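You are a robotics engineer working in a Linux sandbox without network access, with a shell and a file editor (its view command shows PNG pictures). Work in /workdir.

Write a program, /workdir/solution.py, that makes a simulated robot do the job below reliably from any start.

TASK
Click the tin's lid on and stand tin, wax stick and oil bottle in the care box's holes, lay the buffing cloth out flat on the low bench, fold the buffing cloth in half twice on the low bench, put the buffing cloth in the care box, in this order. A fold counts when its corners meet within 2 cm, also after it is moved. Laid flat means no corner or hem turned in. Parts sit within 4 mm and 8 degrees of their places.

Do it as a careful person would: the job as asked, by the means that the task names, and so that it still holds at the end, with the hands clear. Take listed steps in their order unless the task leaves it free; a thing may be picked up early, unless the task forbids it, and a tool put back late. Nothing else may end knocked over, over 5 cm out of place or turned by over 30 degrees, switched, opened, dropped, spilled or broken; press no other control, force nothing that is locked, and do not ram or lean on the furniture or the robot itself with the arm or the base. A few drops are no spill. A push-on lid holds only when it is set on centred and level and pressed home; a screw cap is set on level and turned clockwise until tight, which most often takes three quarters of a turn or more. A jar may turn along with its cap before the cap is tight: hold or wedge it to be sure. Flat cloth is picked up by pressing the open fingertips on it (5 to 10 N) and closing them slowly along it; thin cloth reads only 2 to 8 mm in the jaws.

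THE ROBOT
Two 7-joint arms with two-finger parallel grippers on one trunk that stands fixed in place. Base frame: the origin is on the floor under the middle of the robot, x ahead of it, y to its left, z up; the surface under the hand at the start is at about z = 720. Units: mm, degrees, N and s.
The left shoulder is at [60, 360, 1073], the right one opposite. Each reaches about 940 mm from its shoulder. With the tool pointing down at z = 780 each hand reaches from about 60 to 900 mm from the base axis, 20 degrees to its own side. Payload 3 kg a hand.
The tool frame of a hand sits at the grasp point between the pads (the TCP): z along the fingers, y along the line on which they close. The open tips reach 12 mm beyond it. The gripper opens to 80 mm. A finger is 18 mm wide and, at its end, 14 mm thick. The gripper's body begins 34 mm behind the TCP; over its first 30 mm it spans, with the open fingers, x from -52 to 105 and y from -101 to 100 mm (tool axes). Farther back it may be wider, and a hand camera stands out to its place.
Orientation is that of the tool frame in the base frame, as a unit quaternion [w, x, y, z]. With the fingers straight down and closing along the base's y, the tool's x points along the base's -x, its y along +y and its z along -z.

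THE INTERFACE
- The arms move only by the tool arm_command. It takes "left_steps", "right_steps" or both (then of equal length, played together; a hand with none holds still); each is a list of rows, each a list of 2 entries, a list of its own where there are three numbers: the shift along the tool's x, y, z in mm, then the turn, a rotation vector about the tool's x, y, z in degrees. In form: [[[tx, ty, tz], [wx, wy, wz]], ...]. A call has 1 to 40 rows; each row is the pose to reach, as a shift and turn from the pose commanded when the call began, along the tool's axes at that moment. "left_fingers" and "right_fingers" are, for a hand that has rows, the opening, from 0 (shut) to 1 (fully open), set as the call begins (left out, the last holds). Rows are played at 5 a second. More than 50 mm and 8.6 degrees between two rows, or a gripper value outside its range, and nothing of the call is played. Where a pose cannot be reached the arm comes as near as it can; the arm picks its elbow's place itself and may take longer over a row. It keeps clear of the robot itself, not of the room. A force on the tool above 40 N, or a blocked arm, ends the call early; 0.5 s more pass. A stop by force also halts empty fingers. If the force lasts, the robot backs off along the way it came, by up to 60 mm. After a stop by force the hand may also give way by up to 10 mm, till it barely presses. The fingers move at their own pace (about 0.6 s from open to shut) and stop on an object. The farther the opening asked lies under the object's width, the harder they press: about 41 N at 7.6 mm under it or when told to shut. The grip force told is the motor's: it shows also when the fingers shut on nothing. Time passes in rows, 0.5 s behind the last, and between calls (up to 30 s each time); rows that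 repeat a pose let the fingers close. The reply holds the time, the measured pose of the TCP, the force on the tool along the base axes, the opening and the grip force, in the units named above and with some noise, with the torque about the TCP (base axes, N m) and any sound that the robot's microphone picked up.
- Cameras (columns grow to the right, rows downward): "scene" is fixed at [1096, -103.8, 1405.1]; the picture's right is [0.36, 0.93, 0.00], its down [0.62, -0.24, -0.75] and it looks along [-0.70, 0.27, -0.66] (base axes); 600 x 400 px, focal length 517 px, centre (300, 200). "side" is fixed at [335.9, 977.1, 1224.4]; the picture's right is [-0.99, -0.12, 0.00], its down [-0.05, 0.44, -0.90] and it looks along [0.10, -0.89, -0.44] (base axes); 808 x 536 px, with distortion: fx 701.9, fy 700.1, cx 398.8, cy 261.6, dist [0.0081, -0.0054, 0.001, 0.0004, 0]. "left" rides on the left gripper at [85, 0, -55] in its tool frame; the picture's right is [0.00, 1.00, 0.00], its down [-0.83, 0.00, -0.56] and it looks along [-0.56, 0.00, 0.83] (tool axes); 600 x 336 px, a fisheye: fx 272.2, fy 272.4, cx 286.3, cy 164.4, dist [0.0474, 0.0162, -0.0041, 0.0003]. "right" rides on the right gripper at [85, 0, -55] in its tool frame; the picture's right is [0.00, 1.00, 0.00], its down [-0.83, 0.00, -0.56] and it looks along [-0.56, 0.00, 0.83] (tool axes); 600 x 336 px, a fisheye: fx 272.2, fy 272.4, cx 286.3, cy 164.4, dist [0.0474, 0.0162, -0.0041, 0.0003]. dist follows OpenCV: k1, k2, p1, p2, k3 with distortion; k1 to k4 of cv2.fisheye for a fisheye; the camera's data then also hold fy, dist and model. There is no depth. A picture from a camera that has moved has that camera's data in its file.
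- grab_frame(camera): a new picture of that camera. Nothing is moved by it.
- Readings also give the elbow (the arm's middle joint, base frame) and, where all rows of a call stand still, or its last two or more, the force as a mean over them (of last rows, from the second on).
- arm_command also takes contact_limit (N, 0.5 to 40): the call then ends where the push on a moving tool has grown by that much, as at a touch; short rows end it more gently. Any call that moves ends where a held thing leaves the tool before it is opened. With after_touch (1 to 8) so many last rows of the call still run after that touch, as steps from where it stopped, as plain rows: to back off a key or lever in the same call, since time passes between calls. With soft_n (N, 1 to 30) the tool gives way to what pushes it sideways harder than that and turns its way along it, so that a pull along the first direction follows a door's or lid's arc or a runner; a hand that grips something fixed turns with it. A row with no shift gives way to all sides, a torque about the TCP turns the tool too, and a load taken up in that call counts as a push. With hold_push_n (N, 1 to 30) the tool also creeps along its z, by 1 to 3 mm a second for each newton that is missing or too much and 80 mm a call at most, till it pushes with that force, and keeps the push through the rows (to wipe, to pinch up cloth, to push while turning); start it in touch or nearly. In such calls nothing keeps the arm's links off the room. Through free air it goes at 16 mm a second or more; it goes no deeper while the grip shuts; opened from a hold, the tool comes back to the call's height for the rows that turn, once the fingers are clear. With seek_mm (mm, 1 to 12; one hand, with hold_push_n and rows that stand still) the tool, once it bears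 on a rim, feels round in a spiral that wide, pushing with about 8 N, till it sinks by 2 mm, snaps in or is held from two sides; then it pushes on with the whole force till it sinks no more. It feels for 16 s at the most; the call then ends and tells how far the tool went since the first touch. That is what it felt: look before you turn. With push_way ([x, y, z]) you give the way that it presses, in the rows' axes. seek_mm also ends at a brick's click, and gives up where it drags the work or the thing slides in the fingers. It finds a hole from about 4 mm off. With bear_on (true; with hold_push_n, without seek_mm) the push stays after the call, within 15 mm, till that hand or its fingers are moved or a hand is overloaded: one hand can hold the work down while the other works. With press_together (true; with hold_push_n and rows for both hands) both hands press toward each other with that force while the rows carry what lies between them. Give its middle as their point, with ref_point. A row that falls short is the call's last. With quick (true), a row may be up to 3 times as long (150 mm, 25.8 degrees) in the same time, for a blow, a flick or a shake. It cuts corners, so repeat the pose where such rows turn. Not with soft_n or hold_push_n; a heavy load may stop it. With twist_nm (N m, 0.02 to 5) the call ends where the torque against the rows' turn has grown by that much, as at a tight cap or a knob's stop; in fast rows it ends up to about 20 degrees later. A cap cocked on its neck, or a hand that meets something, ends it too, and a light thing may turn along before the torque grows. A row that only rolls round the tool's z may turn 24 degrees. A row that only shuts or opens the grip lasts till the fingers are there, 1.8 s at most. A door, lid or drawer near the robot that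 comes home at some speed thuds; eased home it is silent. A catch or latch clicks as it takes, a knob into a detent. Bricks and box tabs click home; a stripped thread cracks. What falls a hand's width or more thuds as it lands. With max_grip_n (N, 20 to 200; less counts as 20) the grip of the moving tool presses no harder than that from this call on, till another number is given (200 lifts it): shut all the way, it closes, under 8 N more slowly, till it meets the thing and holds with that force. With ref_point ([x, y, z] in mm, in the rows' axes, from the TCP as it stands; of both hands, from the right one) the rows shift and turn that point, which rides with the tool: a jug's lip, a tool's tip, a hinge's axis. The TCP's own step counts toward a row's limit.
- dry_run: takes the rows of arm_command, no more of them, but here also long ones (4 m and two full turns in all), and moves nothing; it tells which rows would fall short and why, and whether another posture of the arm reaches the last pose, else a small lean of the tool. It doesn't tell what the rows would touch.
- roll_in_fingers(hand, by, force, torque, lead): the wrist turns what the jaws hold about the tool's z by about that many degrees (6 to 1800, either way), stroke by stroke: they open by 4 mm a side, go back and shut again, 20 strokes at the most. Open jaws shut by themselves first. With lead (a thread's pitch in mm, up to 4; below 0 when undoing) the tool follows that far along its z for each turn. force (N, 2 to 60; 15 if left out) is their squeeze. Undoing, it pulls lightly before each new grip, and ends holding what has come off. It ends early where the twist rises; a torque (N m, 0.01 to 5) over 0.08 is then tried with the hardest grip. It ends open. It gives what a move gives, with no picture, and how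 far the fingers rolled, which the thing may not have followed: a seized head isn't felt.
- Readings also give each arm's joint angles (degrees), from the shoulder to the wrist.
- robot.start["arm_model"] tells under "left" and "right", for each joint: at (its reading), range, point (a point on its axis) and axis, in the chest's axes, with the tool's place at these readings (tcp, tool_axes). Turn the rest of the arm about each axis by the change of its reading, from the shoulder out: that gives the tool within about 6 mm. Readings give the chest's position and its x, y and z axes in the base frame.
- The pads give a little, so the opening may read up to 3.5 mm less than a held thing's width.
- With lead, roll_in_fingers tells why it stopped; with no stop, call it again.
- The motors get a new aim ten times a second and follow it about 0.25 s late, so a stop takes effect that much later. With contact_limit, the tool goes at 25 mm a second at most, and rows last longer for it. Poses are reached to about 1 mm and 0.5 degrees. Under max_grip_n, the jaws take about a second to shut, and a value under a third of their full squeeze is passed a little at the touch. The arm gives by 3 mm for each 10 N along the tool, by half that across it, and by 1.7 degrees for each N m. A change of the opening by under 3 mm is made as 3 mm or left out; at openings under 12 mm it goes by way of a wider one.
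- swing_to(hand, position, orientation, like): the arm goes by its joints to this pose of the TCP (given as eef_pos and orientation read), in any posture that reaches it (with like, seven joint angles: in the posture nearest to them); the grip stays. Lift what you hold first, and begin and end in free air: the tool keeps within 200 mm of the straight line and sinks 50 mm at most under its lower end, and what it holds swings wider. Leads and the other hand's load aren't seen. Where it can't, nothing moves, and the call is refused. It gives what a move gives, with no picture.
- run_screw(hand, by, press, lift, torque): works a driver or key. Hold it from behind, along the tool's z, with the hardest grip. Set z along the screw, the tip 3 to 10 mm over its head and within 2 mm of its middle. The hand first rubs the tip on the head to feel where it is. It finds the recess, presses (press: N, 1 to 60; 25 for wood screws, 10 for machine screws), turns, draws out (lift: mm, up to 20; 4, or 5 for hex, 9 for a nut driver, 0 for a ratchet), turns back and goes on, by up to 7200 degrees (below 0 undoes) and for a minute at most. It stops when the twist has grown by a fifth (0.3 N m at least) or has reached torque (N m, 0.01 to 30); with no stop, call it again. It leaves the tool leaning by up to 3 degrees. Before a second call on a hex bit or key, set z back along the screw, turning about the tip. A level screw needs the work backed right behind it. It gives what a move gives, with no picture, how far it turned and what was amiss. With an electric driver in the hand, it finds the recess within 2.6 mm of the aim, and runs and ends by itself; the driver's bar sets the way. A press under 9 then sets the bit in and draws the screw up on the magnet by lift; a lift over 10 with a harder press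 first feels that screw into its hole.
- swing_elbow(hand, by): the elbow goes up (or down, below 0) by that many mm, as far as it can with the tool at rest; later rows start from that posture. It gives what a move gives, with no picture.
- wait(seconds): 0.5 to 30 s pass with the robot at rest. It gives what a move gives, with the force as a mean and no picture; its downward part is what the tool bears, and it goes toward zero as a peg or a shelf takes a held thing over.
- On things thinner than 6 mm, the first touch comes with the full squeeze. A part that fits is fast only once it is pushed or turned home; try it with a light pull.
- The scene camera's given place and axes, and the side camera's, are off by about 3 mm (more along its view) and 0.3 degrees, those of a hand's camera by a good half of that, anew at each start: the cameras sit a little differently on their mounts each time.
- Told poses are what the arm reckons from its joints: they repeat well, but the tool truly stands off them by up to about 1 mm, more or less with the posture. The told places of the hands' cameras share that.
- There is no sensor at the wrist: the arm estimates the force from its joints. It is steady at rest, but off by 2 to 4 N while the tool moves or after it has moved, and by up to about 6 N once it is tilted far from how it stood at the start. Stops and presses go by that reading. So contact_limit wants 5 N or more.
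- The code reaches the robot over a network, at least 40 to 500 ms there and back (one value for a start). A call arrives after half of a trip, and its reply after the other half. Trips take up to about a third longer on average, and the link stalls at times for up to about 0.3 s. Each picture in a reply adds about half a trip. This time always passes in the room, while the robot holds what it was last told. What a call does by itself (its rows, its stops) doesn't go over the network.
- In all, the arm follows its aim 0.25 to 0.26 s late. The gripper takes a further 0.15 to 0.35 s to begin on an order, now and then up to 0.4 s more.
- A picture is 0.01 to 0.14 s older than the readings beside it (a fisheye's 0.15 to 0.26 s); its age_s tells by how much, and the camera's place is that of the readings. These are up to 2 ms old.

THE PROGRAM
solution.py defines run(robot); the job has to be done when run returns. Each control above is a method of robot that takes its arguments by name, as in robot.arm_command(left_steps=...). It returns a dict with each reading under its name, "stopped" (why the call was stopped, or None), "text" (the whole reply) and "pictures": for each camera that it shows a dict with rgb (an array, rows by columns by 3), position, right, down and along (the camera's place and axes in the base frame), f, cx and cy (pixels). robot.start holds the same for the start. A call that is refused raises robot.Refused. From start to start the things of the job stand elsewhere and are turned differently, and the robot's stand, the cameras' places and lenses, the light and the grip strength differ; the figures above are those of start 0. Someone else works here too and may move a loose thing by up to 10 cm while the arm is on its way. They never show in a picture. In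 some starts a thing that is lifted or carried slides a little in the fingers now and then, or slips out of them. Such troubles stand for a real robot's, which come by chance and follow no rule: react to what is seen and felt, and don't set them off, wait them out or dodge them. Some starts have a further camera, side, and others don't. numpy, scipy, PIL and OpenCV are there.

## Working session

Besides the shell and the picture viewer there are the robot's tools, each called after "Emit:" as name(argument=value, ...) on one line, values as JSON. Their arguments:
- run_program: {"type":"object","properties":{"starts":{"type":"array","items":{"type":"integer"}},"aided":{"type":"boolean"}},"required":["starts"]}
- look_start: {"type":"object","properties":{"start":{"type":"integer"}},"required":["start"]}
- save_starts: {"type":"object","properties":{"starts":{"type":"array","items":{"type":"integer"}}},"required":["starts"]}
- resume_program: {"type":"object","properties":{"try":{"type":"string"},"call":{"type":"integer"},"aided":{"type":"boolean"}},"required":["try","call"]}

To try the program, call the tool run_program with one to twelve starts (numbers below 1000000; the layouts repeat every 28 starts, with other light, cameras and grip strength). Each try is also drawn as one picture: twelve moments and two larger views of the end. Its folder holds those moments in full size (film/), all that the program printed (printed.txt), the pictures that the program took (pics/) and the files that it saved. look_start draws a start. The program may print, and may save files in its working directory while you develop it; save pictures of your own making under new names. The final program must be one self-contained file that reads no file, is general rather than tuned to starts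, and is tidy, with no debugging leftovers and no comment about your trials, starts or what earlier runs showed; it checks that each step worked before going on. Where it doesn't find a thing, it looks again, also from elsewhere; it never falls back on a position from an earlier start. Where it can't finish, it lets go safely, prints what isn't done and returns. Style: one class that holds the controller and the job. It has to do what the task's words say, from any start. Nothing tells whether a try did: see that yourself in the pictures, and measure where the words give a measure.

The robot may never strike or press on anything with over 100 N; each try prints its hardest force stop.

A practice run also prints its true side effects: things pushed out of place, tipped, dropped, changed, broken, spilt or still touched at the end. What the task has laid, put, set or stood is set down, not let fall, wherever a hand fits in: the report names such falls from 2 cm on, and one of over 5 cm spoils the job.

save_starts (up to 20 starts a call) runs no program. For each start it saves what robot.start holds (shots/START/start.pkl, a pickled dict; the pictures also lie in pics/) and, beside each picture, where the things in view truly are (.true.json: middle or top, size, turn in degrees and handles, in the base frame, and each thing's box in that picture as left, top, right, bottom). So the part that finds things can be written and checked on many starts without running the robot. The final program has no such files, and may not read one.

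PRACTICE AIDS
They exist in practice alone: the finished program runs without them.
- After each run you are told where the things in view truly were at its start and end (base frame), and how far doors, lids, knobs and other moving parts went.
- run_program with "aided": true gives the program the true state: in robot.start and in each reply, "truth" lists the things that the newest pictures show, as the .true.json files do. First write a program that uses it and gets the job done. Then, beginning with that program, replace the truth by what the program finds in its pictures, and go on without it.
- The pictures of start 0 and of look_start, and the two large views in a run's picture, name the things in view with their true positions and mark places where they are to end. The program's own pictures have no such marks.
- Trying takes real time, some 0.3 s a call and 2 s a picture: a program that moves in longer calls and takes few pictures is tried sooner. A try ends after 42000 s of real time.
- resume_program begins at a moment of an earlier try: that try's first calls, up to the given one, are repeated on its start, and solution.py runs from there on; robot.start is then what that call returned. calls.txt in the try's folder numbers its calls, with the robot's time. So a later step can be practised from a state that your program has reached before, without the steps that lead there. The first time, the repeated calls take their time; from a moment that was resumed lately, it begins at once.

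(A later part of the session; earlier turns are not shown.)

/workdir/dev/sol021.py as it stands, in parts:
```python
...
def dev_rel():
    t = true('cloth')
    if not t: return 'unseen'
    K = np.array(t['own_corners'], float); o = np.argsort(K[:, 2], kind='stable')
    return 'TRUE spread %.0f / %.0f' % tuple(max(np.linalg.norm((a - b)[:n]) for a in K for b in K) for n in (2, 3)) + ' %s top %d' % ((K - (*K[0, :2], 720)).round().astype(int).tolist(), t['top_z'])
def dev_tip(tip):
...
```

```bash
cd /workdir; c(){ sed -e 's/ rt=[0-9]*//' -e 's/stopped in row/ROW/' -e 's/the commanded pose.*//' -e 's/the force on the tool//' | cut -c1-190; }; echo == 222; awk '/#69 picture/{exit} {print}' runs/022_start222/log.txt | awk '/#2[0-9] /{f=1} f' | c | tail -52; echo == 196; grep -E "#(69|7[0-9]) " runs/022_start196/log.txt | c; echo == 198;  grep -E "#(9[89]|10[0-6]|14[3-9]|15[0-2]) " runs/022_start198/log.txt | c
```

```text
== 222
  #24 picture left pick t[386, 109, 754]/0 l[488, 88, 743]/0 s[545, 88, 768]/0 b[600, 88, 783]/0
    confirm open tin [388.1 109.1 754. ] tilt 0 az 139 match 0.49 err [2.1 0.1 0. ] true tilt 0
  #25 l t=44.8 n=3  at [389. 109. 794.] err [ 0.8  0.  -0.7] 0.3 F [ 0. -0.  2.] op 70.1 J [38, 15, 0, 153, 0, 12, 22]  
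  #26 l t=46.1 n=2  at [389. 109. 795.] err [0.5 0.2 0.3] 0.3 F [ 0. -0.  1.] op 70.1 J [38, 15, -1, 152, 0, 13, 23]  
  #27 l t=48.3 n=4 contac at [388. 109. 763.] err [-0.1  0.2  0.1] 0.3 F [ 0. -0.  1.] op 70.1 J [38, 21, 0, 151, 0, 8, 23]  
  #28 l t=50.2 n=3  at [388. 109. 763.] err [0.  0.  0.1] 0.0 F [ 0. -0.  1.] op 51.1 J [38, 21, -1, 151, 0, 8, 23]  
  #29 l t=55.5 n=22  at [716.  70. 760.] err [-0.4  0.4 -0.5] 0.6 F [ 0.  0. -0.] op 51.1 J [14, 55, 12, 82, -14, 44, -94]  
  #30 l t=57.6 n=7 contac at [717.  70. 746.] err [ 0.5  0.2 12.3] 0.5 F [-0. -0.  1.] op 51.1 J [14, 57, 12, 81, -14, 43, -94] ROW 6 (left hand):  changed by as much as was asked; 
  #31 l t=59.7 n=2  at [716.  70. 746.] err [-0.4  0.5 -0.1] 0.0 F [-0. -0.  1.] op 71.0 J [14, 57, 12, 81, -14, 43, -94]  
  #32 l t=61.3 n=3  at [716.  70. 781.] err [-0.5  0.  -0.2] 0.0 F [ 0. -1.  0.] op 71.0 J [14, 53, 12, 83, -14, 45, -94]  
  #33 l t=63.0 n=4  at [716.  71. 879.] err [-0.9  0.5 -1. ] 0.2 F [ 0. -1. -0.] op 71.0 J [12, 43, 14, 85, -12, 53, -94]  
  #35 l t=65.9 n=8  at [717.  75. 909.] err [-0.4 -0.1  0.3] 0.5 F [ 1. -0. -1.] op 80.0 J [26, 44, 2, 78, -22, 67, -62]  
  #36 picture left survey t[719, 71, 737]/0 l[488, 88, 743]/0 s[545, 88, 768]/0 b[735, 118, 738]/90
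  #38 l t=71.9 n=20  at [712.  69. 908.] err [ 0.4 -0.3 -0.2] 0.4 F [-1.  0.  1.] op 80.0 J [24, 52, -4, 60, 12, 84, 28]  
  #39 picture left survey t[719, 71, 737]/0 l[488, 88, 743]/0 s[545, 88, 768]/0 b[735, 118, 738]/90
  #41 l t=75.0 n=6  at [630.  70. 929.] err [0.7 0.3 0.1] 0.3 F [ 0.  0. -0.] op 80.0 J [33, 25, -6, 107, 3, 48, 25]  
  #42 picture left survey t[719, 71, 737]/0 l[488, 88, 743]/0 s[545, 88, 768]/0 b[735, 118, 738]/90
    survey open tin [721.3  70.2 733.1] tilt 0 az -93 match 0.42 err [ 2.3 -0.8 -3.9] true tilt 0
   chose 3 gap 4.8 side 135
  #44 l t=80.8 n=10  at [488.  88. 812.] err [-0.6  0.7  0.1] 0.4 F [ 0. -2.  1.] op 80.0 J [32, 21, 0, 135, -1, 24, -12]  
  #45 picture left pick t[719, 71, 737]/0 l[488, 88, 743]/0 s[545, 88, 768]/0 b[735, 118, 738]/90
    confirm lid [488.8  87.6 743. ] tilt 0 az 130 match 0.88 err [ 0.8 -0.4  0. ] true tilt 0
  #46 l t=83.0 n=3  at [488.  89. 784.] err [-0.5  1.  -0.4] 0.2 F [-1. -2.  2.] op 72.8 J [32, 25, 0, 134, 0, 20, -12]  
  #47 l t=84.3 n=2  at [489.  88. 785.] err [0.1 0.1 0.8] 0.2 F [-1. -1.  2.] op 72.8 J [32, 25, 0, 134, 0, 20, -12]  
  #48 l t=86.5 n=4 contac at [489.  88. 752.] err [0.1 0.2 0.5] 0.2 F [-0. -0.  2.] op 72.8 J [32, 30, 0, 133, -1, 17, -12]  
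  #49 l t=88.4 n=3  at [489.  88. 752.] err [-0.1  0.1 -0.3] 0.0 F [-0. -0.  2.] op 53.9 J [32, 30, 0, 133, -1, 17, -12]  
   chose 0 gap 8.0 side 135
  #51 l t=92.6 n=14  at [721.  71. 828.] err [0.1 1.1 0.3] 0.4 F [ 0. -0.  1.] op 53.9 J [23, 48, 0, 83, 0, 49, -21]  
  #52 picture left close_tin t[719, 71, 737]/0 l[721, 72, 818]/0 s[545, 88, 768]/0 b[735, 118, 738]/90
    confirm open tin [720.7  69.2 737. ] tilt 0 az -106 match 0.50 err [ 1.7 -1.8  0. ] true tilt 0
  #53 l t=95.1 n=4  at [721.  70. 777.] err [ 0.4  1.  -0.2] 0.4 F [ 0. -0.  1.] op 53.9 J [23, 53, 0, 82, 0, 45, -21]  
  #54 l t=96.4 n=2  at [720.  69. 778.] err [-0.  -0.6  1.1] 0.4 F [0. 0. 2.] op 53.9 J [24, 53, 0, 82, -1, 45, -21]  
  #55 l t=98.7 n=8 contac at [720.  69. 766.] err [-0.4 -0.5 10.4] 0.4 F [ 1. -0.  1.] op 53.9 J [24, 54, 0, 81, -1, 44, -21] ROW 7 (left hand):  changed by as much as was asked; 
   lid touch [-0.4 -0.5  4.4]
  #56 l t=116.2 n=3 hold_p,seek_m at [721.  66. 762.] err [ 1.1 -2.6 -3.4] 0.5 F [2. 1. 8.] op 53.6 J [23, 55, 1, 81, -1, 44, -21]  {'the left tool went since the first touch': [0.4, -2.3, -
   lid seek [ 0.7 -3.1  1. ]
  #57 l t=118.8 n=8 hold_p at [722.  66. 761.] err [ 0.5 -0.4 -1.4] 0.4 F [-7.  6. 31.] op 53.6 J [23, 56, 1, 80, -1, 43, -21]  {'heard': 'snap'}
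   lid pressed [ 1.2 -3.5 -0.4] snap
  #58 l t=120.1 n=1  at [719.  66. 773.] err [ -3.   -0.3 -17.4] 0.6 F [-0. -1.  0.] op 53.6 J [23, 54, 1, 82, -1, 44, -21]  
   chose 5 gap 3.0 side 116
  #60 l t=124.8 n=16  at [437. -18. 832.] err [-0.5 -0.9  0.3] 0.4 F [ 1. -2.  0.] op 53.6 J [35, 21, 9, 131, -7, 28, -13]  
  #61 picture left stow t[437, -18, 808]/0 l[437, -18, 823]/0 s[545, 88, 768]/0 b[733, 126, 738]/90
    box check [-0.3 -0.1  0. ] contrast 0.78
  #62 l t=127.0 n=3  at [437. -18. 808.] err [-0.2 -1.   0.5] 0.4 F [ 0. -1. -0.] op 53.6 J [36, 25, 8, 130, -8, 25, -12]  
  #63 l t=128.3 n=2  at [438. -17. 808.] err [0.5 0.3 0.1] 0.5 F [ 0. -1.  0.] op 53.6 J [36, 25, 8, 130, -8, 26, -13]  
  #64 l t=130.0 n=10 contac at [438. -17. 802.] err [ 0.4  0.4 24.1] 0.5 F [-1. -0.  1.] op 53.6 J [36, 26, 8, 130, -9, 25, -13] ROW 4 (left hand):  changed by as much as was asked; 
   insert tin [ 0.4  0.4 18.1]
  #65 l t=133.9 n=3 hold_p,seek_m at [436. -16. 784.] err [ -1.2   1.5 -18.2] 0.3 F [-1. -1.  2.] op 53.9 J [36, 28, 8, 130, -10, 23, -12] ROW 3 (left hand): it sank and bears again, or is h
   seek tin [-0.8  1.9 -0.1]
  #66 l t=135.9 n=2  at [436. -16. 784.] err [0. 0. 0.] 0.0 F [-0. -1.  1.] op 60.8 J [36, 28, 8, 130, -9, 23, -12]  
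  #67 l t=137.4 n=3  at [436. -16. 819.] err [ 0.1 -0.1  0.5] 0.1 F [ 0. -1. -1.] op 60.8 J [35, 23, 9, 131, -8, 27, -13]  
  #68 l t=139.0 n=3  at [437. -17. 854.] err [-0.3  0.3  0.4] 0.2 F [ 0. -0.  0.] op 79.7 J [34, 18, 10, 131, -6, 31, -14]  
== 196
  #69 l t=120.2 n=2  at [437.  35. 866.] err [ 0.4 -0.2  0.6] 0.3 F [ 0.  0. -0.] op 79.6 J [43, 12, -2, 138, 1, 31, -20]  
  #70 l t=124.7 n=18  at [546. 138. 852.] err [-0.1 -0.2  0. ] 0.4 F [0. 0. 1.] op 79.6 J [16, 19, 8, 130, -5, 32, -144]  
  #71 picture left pick t[436, 36, 760]/0 l[436, 36, 775]/0 s[545, 138, 768]/0 b[600, 138, 783]/0
  #72 l t=127.4 n=3  at [545. 138. 823.] err [-0.2 -0.4 -0.1] 0.6 F [1. 1. 0.] op 38.1 J [17, 23, 7, 130, -6, 28, -142]  
  #73 l t=128.7 n=2  at [546. 138. 823.] err [ 0.6 -0.   0.1] 0.2 F [0. 1. 0.] op 38.1 J [17, 23, 7, 130, -6, 27, -142]  
  #74 l t=130.9 n=4 contac at [546. 138. 791.] err [ 0.4  0.3 -0.4] 0.2 F [1. 0. 2.] op 38.1 J [17, 27, 7, 129, -8, 24, -141]  
  #75 l t=132.8 n=3  at [546. 138. 791.] err [-0.1  0.   0.3] 0.0 F [1. 0. 3.] op 19.4 J [17, 27, 6, 129, -8, 24, -141]  
  #77 l t=134.8 n=12  at [545. 139. 886.] err [ 34.3 102.2  41.4] 9.2 F [-1. -0.  0.] op 0.0 J [14, 14, 10, 131, -4, 35, -144] ROW 4 (left hand): the held thing left the tool; 
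  #78 l t=136.3 n=3  at [545. 139. 887.] err [ 0.  -0.1  0.4] 0.0 F [-0.  0. -0.] op 0.0 J [14, 14, 10, 131, -4, 35, -144]  
  #78 r t=136.3 n=3  at [ 500. -360. 1100.] err [0.3 0.4 0.5] 0.1 F [ 2.  1. -2.] op 80.1 J [0, -20, 0, 135, 0, 65, 0]  
  #79 l t=137.9 n=1  at [545. 139. 900.] err [-0.3 -0.2  0.2] 0.1 F [ 0.  0. -1.] op 80.1 J [14, 12, 10, 131, -4, 37, -144]  
== 198
  #98 l t=160.4 n=24  at [601. 237. 876.] err [-0.2  0.   0.1] 0.1 F [-0. -1. -0.] op 80.0 J [33, 19, -20, 126, 11, 36, -10]  
  #99 picture left pick t[434, 136, 760]/0 l[434, 136, 775]/0 s[512, 135, 774]/0 b[600, 238, 783]/0
  #100 l t=162.3 n=3  at [601. 237. 834.] err [-0.8  0.2  0. ] 0.1 F [ 0.  0. -0.] op 53.9 J [31, 25, -18, 126, 14, 31, -12]  
  #101 l t=163.4 n=2  at [602. 237. 834.] err [ 0.2 -0.4  0. ] 0.1 F [-0.  0. -0.] op 53.9 J [31, 25, -18, 126, 14, 31, -12]  
  #102 l t=165.4 n=4 contac at [602. 237. 802.] err [ 0.4 -0.1 -0.3] 0.1 F [ 0. -0.  1.] op 53.9 J [30, 29, -16, 125, 16, 28, -13]  
  #103 l t=167.3 n=3  at [602. 237. 802.] err [-0.1  0.2  0.3] 0.0 F [ 0. -0.  1.] op 33.3 J [30, 29, -16, 125, 16, 28, -13]  
  #105 l t=169.3 n=10  at [600. 229. 884.] err [26.2 93.3 28.2] 0.1 F [ 0.  0. -0.] op 0.0 J [33, 18, -19, 126, 10, 37, -8] ROW 4 (left hand): the held thing left the tool; 
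  #106 l t=170.6 n=3  at [600. 229. 884.] err [ 0.2 -0.1  0. ] 0.1 F [ 0.  0. -1.] op 0.0 J [33, 18, -19, 126, 10, 37, -8]  
  #106 r t=170.6 n=3  at [ 500. -360. 1100.] err [0.3 0.7 0. ] 0.5 F [-0. -2.  0.] op 80.0 J [0, -20, 0, 136, 0, 64, 0]  
  #144 l t=229.8 n=22  at [458. 248. 821.] err [0.1 0.1 0.1] 0.2 F [ 0. -1.  0.] op 79.5 J [18, 10, -2, 154, 2, 17, 76]  
  #145 picture left pick t[434, 136, 760]/0 l[434, 136, 775]/0 s[512, 135, 774]/0 b[471, 273, 755]/90
  #146 l t=231.8 n=3  at [460. 250. 785.] err [ 0.7 -0.1 -0.6] 0.4 F [ 1. -0.  0.] op 53.6 J [18, 17, -2, 152, 3, 11, 76]  
  #147 l t=232.9 n=2  at [460. 251. 785.] err [-0.1  0.6  0.1] 0.3 F [ 1. -0.  0.] op 53.6 J [18, 17, -2, 152, 3, 12, 76]  
  #148 l t=234.9 n=4 contac at [459. 250. 754.] err [-0.5  0.   0.3] 0.3 F [1. 1. 1.] op 53.6 J [18, 23, -1, 150, 4, 7, 75]  
  #149 l t=236.8 n=3  at [459. 250. 754.] err [-0.2  0.   0. ] 0.2 F [1. 1. 0.] op 19.7 J [18, 23, -1, 150, 4, 7, 75]  
  #150 l t=238.2 n=3  at [459. 250. 754.] err [-0.2  0.   0. ] 0.2 F [1. 0. 0.] op 19.7 J [18, 23, -1, 150, 4, 7, 75]  
  #150 r t=238.2 n=3  at [ 500. -360. 1100.] err [0.3 0.9 0. ] 0.4 F [-0. -1.  1.] op 80.0 J [0, -20, 0, 136, 0, 64, 0]  
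  #151 l t=239.7 n=4  at [459. 251. 900.] err [-0.5  0.3 -0.5] 0.2 F [ 1.  0. -1.] op 79.8 J [20, -4, -5, 153, -1, 31, 79]  
  #152 r t=240.6 n=1  at [ 500. -360. 1100.] err [0.3 0.8 0. ] 0.5 F [-0. -1.  1.] op 80.0 J [0, -20, 0, 136, 0, 64, 0]  {'heard': 'thud'}
```

```bash
cd /workdir; grep -m4 "survey [lbos]" runs/022_start222/log.txt | cut -c1-130; echo; for n in bottle stick "open tin"; do echo $n; for d in runs/0{11,15,21,22}_start*; do grep -m1 "survey $n" $d/log.txt | awk '{for(i=1;i<=NF;i++) if($i=="match") printf "%s ", $(i+1)}'; done; echo; done; echo; for d in runs/0{09,11,15,21,22}_start*; do awk -v d=$d '/sheet area|cloth \[\[/{exit} /ERROR/{print d, substr($0,1,90)}' $d/log.txt | head -3; done
```

```text
    survey lid [489.1  87.3 742.4] tilt 0 az 143 match 0.85 err [ 1.1 -0.7 -0.6] true tilt 0
    survey bottle [601.   87.4 783.2] tilt 0 az 99 match 0.06 err [ 1.  -0.6  0.2] true tilt 0
    survey open tin [386.7 107.6 750.3] tilt 0 az 130 match 0.36 err [ 0.7 -1.4 -3.7] true tilt 0
    survey stick [546.2  87.  768. ] tilt 0 az 8 match 0.31 err [ 1.2 -1.  -0. ] true tilt 0

bottle
0.18 0.17 0.12 0.23 0.17 0.12 0.16 0.21 0.09 0.19 0.13 0.18 0.12 0.15 0.25 0.11 0.15 0.13 0.15 0.14 0.11 0.09 0.24 0.15 0.14 0.13 0.22 0.14 0.13 0.21 0.16 0.14 0.13 0.11 0.26 0.13 0.17 0.16 0.15 0.14 0.17 0.10 0.14 0.15 0.13 0.20 0.20 0.06 
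stick
0.23 0.23 0.18 0.36 0.23 0.21 0.23 0.28 0.17 0.24 0.21 0.23 0.18 0.24 0.37 0.20 0.23 0.19 0.21 0.19 0.20 0.19 0.27 0.23 0.24 0.18 0.35 0.23 0.22 0.30 0.23 0.23 0.21 0.17 0.38 0.22 0.27 0.28 0.22 0.26 0.28 0.20 0.27 0.25 0.20 0.32 0.29 0.31 
open tin
0.45 0.38 0.49 0.42 0.33 0.43 0.43 0.50 0.36 0.46 0.41 0.39 0.38 0.51 0.42 0.39 0.43 0.38 0.40 0.41 0.49 0.41 0.42 0.50 0.42 0.47 0.41 0.35 0.39 0.49 0.43 0.40 0.50 0.36 0.42 0.38 0.43 0.53 0.32 0.41 0.46 0.37 0.41 0.44 0.39 0.35 0.54 0.36 

runs/009_start56 ERROR an arm fell short
runs/009_start56 ERROR stopped in row 5 (left hand): the held thing left the tool; the commanded pose is no
runs/009_start58 ERROR stopped in row 20 (left hand): the held thing left the tool; the commanded pose is n
runs/009_start58 ERROR an arm fell short
runs/009_start59 ERROR the lid is not in the fingers
runs/009_start59 ERROR no hand can get at the stick
runs/009_start59 ERROR no hand can get at the stick
runs/009_start60 ERROR stopped in row 6 (right hand): the held thing left the tool; the commanded pose is n
runs/009_start60 ERROR the open tin was not found
runs/009_start60 ERROR an arm fell short
runs/009_start63 ERROR an arm fell short
runs/009_start65 ERROR an arm fell short
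runs/009_start66 ERROR stopped in row 4 (left hand): the held thing left the tool; the commanded pose is no
runs/009_start67 ERROR an arm fell short
runs/009_start75 ERROR an arm fell short
runs/009_start79 ERROR an arm fell short
runs/011_start84 ERROR the fingers met something on the way to the lid
runs/011_start84 ERROR the box has been moved
runs/011_start84 ERROR the box has been moved
runs/011_start86 ERROR the lid did not click
runs/011_start87 ERROR the lid has been moved
runs/011_start87 ERROR stopped in row 11 (left hand): the held thing left the tool; the commanded pose is n
runs/011_start87 ERROR stopped in row 9 (left hand): the held thing left the tool; the commanded pose is no
runs/011_start92 ERROR the stick is no longer in its place
runs/015_start143 ERROR the lid has been moved
runs/015_start162 ERROR stopped in row 6 (left hand): the held thing left the tool; the commanded pose is no
runs/021_start170 ERROR the stick is no longer in its place
runs/021_start170 ERROR the stick is no longer in its place
runs/021_start170 ERROR the stick is no longer in its place
runs/021_start172 ERROR stopped in row 4 (left hand): the held thing left the tool; the commanded pose is no
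runs/021_start175 ERROR the open tin is no longer in its place
runs/022_start196 ERROR stopped in row 4 (left hand): the held thing left the tool; the commanded pose is no
runs/022_start196 ERROR no hand can get at the stick
runs/022_start196 ERROR no hand can get at the stick
runs/022_start198 ERROR stopped in row 4 (left hand): the held thing left the tool; the commanded pose is no
runs/022_start198 ERROR the bottle is not in the fingers
runs/022_start198 ERROR the bottle was not found
runs/022_start216 ERROR stopped in row 25 (right hand): the held thing left the tool; the commanded pose is 
runs/022_start222 ERROR the bottle is not in the fingers
runs/022_start222 ERROR the bottle is not in the fingers
runs/022_start222 ERROR the bottle is not in the fingers
```

```bash
cd /workdir; for d in runs/022_start*; do echo "== $d"; grep -E "  == (variant|folded|spine|flat|boxed|to box)|pinched (5[28]|36|30|28|40) \[.*,|pinched 5[28]|ERROR the (cloth is not|corners|cloth cannot)" $d/log.txt | sed -e 's/  == //' -e "s/'//g" -e 's/TRUE open.*top/top/' -e 's/ diag.*//' -e 's/TRUE spread/TS/' | grep -v "pinched 40" | cut -c1-150; done | head -150
```

```text
== runs/022_start196
== runs/022_start198
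flat
variant {w2: 58, slow: 0, path1: steep, leave1: flat, leave2: none}
folded 350.0 [150. 363. 150. 361.] stray 4 top 736 sides [13, 352, 21, 353]
    pinched 58 [6.1, 4.9]
folded 175.0 [165. 163. 152. 179.] stray 19 TS 56 / 60 [[0, 0, 2], [-6, -4, 2], [7, -43, 24], [-18, 7, 1]] top 752
spine after none w3 28 drift 0 leave sweep flat
    pinched 28 [4.3, 6.4]
folded 175.0 [153. 147. 206. 196.] stray 26 TS 118 / 118 [[0, 0, 1], [14, -84, 1], [25, -115, 1], [3, -59, 2]] top 754
ERROR the cloth is not folded evenly
== runs/022_start200
flat
variant {w2: 52, slow: 1, path1: taut, leave1: sweep, leave2: flat}
folded 350.0 [172. 348. 168. 359.] stray 4 top 733 sides [352, 9, 350, 9]
    pinched 52 [5.2, 10.0]
folded 175.0 [172. 168. 184. 176.] stray 14 TS 47 / 49 [[0, 0, 3], [16, -44, 19], [0, -6, 1], [2, -4, 9]] top 741
ERROR the corners of the cloth do not meet
flat
variant {w2: 58, slow: 1, path1: taut, leave1: flat, leave2: none}
folded 350.0 [172. 344. 172. 357.] stray 5 top 729 sides [349, 4, 347, 6]
    pinched 58 [3.2, 3.6]
folded 175.0 [172. 201. 144. 158.] stray 27 TS 57 / 61 [[0, 0, 4], [21, -19, 20], [-23, 18, 1], [0, -1, 8]] top 754
ERROR the cloth is not folded evenly
== runs/022_start202
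flat
variant {w2: 58, slow: 1, path1: steep, leave1: flat, leave2: sweep}
folded 350.0 [172. 354. 174. 361.] stray 4 top 733 sides [13, 349, 25, 335]
    pinched 58 [3.1, 4.4]
folded 175.0 [177. 182. 164. 166.] stray 23 TS 45 / 46 [[0, 0, 10], [-18, 8, 19], [-35, 29, 1], [-17, -1, 8]] top 743
ERROR the corners of the cloth do not meet
== runs/022_start204
flat
variant {w2: 52, slow: 0, path1: steep, leave1: flat, leave2: none}
folded 350.0 [175. 354. 175. 359.] stray 5 top 734 sides [4, 348, 11, 356]
    pinched 52 [3.5, 4.4]
folded 175.0 [176. 199. 160. 175.] stray 19 TS 41 / 41 [[0, 0, 1], [33, -24, 4], [6, -18, 5], [12, -16, 9]] top 744
ERROR the corners of the cloth do not meet
flat
variant {w2: 58, slow: 0, path1: steep, leave1: flat, leave2: sweep}
folded 350.0 [178. 354. 176. 359.] stray 3 top 731 sides [354, 6, 355, 8]
    pinched 58 [3.2, 3.9]
folded 175.0 [177. 174. 174. 173.] stray 17 TS 54 / 54 [[0, 0, 1], [18, -12, 1], [-25, 21, 1], [4, 0, 8]] top 748
ERROR the corners of the cloth do not meet
== runs/022_start205
flat
variant {w2: 58, slow: 0, path1: taut, leave1: sweep, leave2: flat}
folded 350.0 [173. 350. 169. 363.] stray 4 top 735 sides [9, 352, 8, 352]
    pinched 58 [6.8, 8.0]
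folded 175.0 [172. 150. 211. 197.] stray 41 TS 141 / 141 [[0, 0, 1], [-19, 98, 6], [-32, 137, 2], [-49, 14, 1]] top 759
ERROR the cloth is not folded evenly
== runs/022_start207
flat
variant {w2: 52, slow: 1, path1: steep, leave1: flat, leave2: sweep}
folded 350.0 [173. 357. 174. 362.] stray 6 top 732 sides [4, 356, 5, 356]
    pinched 52 [3.6, 2.4]
    pinched 52 [4.4]
folded 175.0 [175. 183. 164. 177.] stray 10 TS 47 / 47 [[0, 0, 1], [46, -7, 1], [43, -14, 7], [28, -2, 8]] top 751
spine after sweep w3 40 drift 1 leave none none
folded 175.0 [177. 184. 167. 174.] stray 10 TS 36 / 36 [[0, 0, 1], [36, -2, 2], [26, -13, 18], [12, -1, 19]] top 744
spine after none w3 36 drift 0 leave flat flat
    pinched 36 [4.0, 3.6]
folded 175.0 [174. 190. 169. 188.] stray 17 TS 27 / 32 [[0, 0, 1], [4, -9, 1], [-8, -26, 17], [-18, -12, 11]] top 737
ERROR the corners of the cloth do not meet
== runs/022_start209
flat
variant {w2: 58, slow: 1, path1: taut, leave1: flat, leave2: none}
folded 350.0 [174. 353. 175. 360.] stray 3 top 735 sides [9, 350, 11, 354]
    pinched 58 [2.8, 3.6]
folded 175.0 [181. 167. 178. 176.] stray 12 TS 59 / 59 [[0, 0, 1], [42, -42, 2], [26, -19, 1], [27, -14, 7]] top 757
ERROR the corners of the cloth do not meet
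flat
variant {w2: 52, slow: 0, path1: steep, leave1: flat, leave2: sweep}
folded 350.0 [174. 349. 173. 362.] stray 4 top 734 sides [351, 6, 355, 10]
    pinched 52 [3.4, 2.5]
    pinched 52 [6.7]
folded 175.0 [179. 169. 173. 175.] stray 20 TS 44 / 44 [[0, 0, 1], [19, -24, 3], [-18, -1, 1], [-3, 10, 1]] top 753
ERROR the corners of the cloth do not meet
flat
variant {w2: 58, slow: 0, path1: steep, leave1: sweep, leave2: flat}
folded 350.0 [174. 350. 170. 363.] stray 5 top 735 sides [6, 349, 9, 355]
    pinched 58 [3.1, 3.9]
folded 175.0 [169. 177. 175. 174.] stray 23 TS 66 / 66 [[0, 0, 1], [52, -41, 3], [29, -16, 1], [30, -12, 7]] top 739
ERROR the corners of the cloth do not meet
== runs/022_start213
flat
variant {w2: 52, slow: 0, path1: taut, leave1: sweep, leave2: flat}
folded 350.0 [173. 349. 169. 360.] stray 5 top 736 sides [9, 347, 11, 354]
    pinched 52 [2.2, 2.5]
    pinched 52 [4.0]
folded 175.0 [168. 171. 154. 177.] stray 19 TS 44 / 44 [[0, 0, 1], [6, -34, 1], [-1, 8, 1], [-8, 8, 5]] top 765
ERROR the corners of the cloth do not meet
flat
variant {w2: 58, slow: 0, path1: taut, leave1: flat, leave2: none}
folded 350.0 [174. 350. 172. 357.] stray 4 top 734 sides [347, 7, 355, 14]
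    pinched 58 [9.7, 4.0]
folded 175.0 [179. 187. 174. 160.] stray 33 TS 59 / 60 [[0, 0, 3], [-8, 13, 7], [-36, 43, 1], [7, 2, 5]] top 744
ERROR the cloth is not folded evenly
flat
variant {w2: 52, slow: 1, path1: taut, leave1: flat, leave2: sweep}
folded 350.0 [173. 346. 173. 358.] stray 5 top 733 sides [346, 6, 349, 9]
    pinched 52 [9.4, 5.0]
folded 175.0 [177. 177. 190. 165.] stray 7 TS 36 / 36 [[0, 0, 4], [-2, 19, 9], [-21, 29, 1], [2, 4, 8]] top 742
spine after sweep w3 30 drift 1 leave flat flat
    pinched 30 [6.5, 5.0]
folded 175.0 [176. 175. 208. 162.] stray 21 TS 45 / 45 [[0, 0, 5], [-6, 35, 12], [-15, 42, 2], [-4, 1, 7]] top 737
ERROR the cloth is not folded evenly
ERROR the cloth cannot be pinched
== runs/022_start216
flat
variant {w2: 58, slow: 0, path1: steep, leave1: flat, leave2: sweep}
folded 350.0 [174. 351. 171. 352.] stray 5 top 734 sides [351, 6, 349, 15]
    pinched 58 [3.2, 10.4]
folded 175.0 [168. 149. 215. 177.] stray 40 TS 142 / 142 [[0, 0, 2], [37, -57, 1], [40, -136, 1], [-20, -122, 1]] top 750
ERROR the cloth is not folded evenly
== runs/022_start218
== runs/022_start222
ERROR the cloth cannot be pinched
```

```bash
cd /workdir; wc -l src/*.py dev/c6.py; ls runs | tail -15
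```

```text
   49 src/a_head.py
    4 src/b_colours.py
   56 src/c_geom.py
   54 src/c_geom2.py
  249 src/d_see.py
   80 src/e_sheet.py
  173 src/f_ctl.py
  340 src/g_rigid.py
  482 src/h_cloth.py
   33 src/i_job.py
   47 src/z_dev.py
   47 dev/c6.py
 1614 total
021_start185
021_start188
021_start191
022_start196
022_start198
022_start200
022_start202
022_start204
022_start205
022_start207
022_start209
022_start213
022_start216
022_start218
022_start222
```

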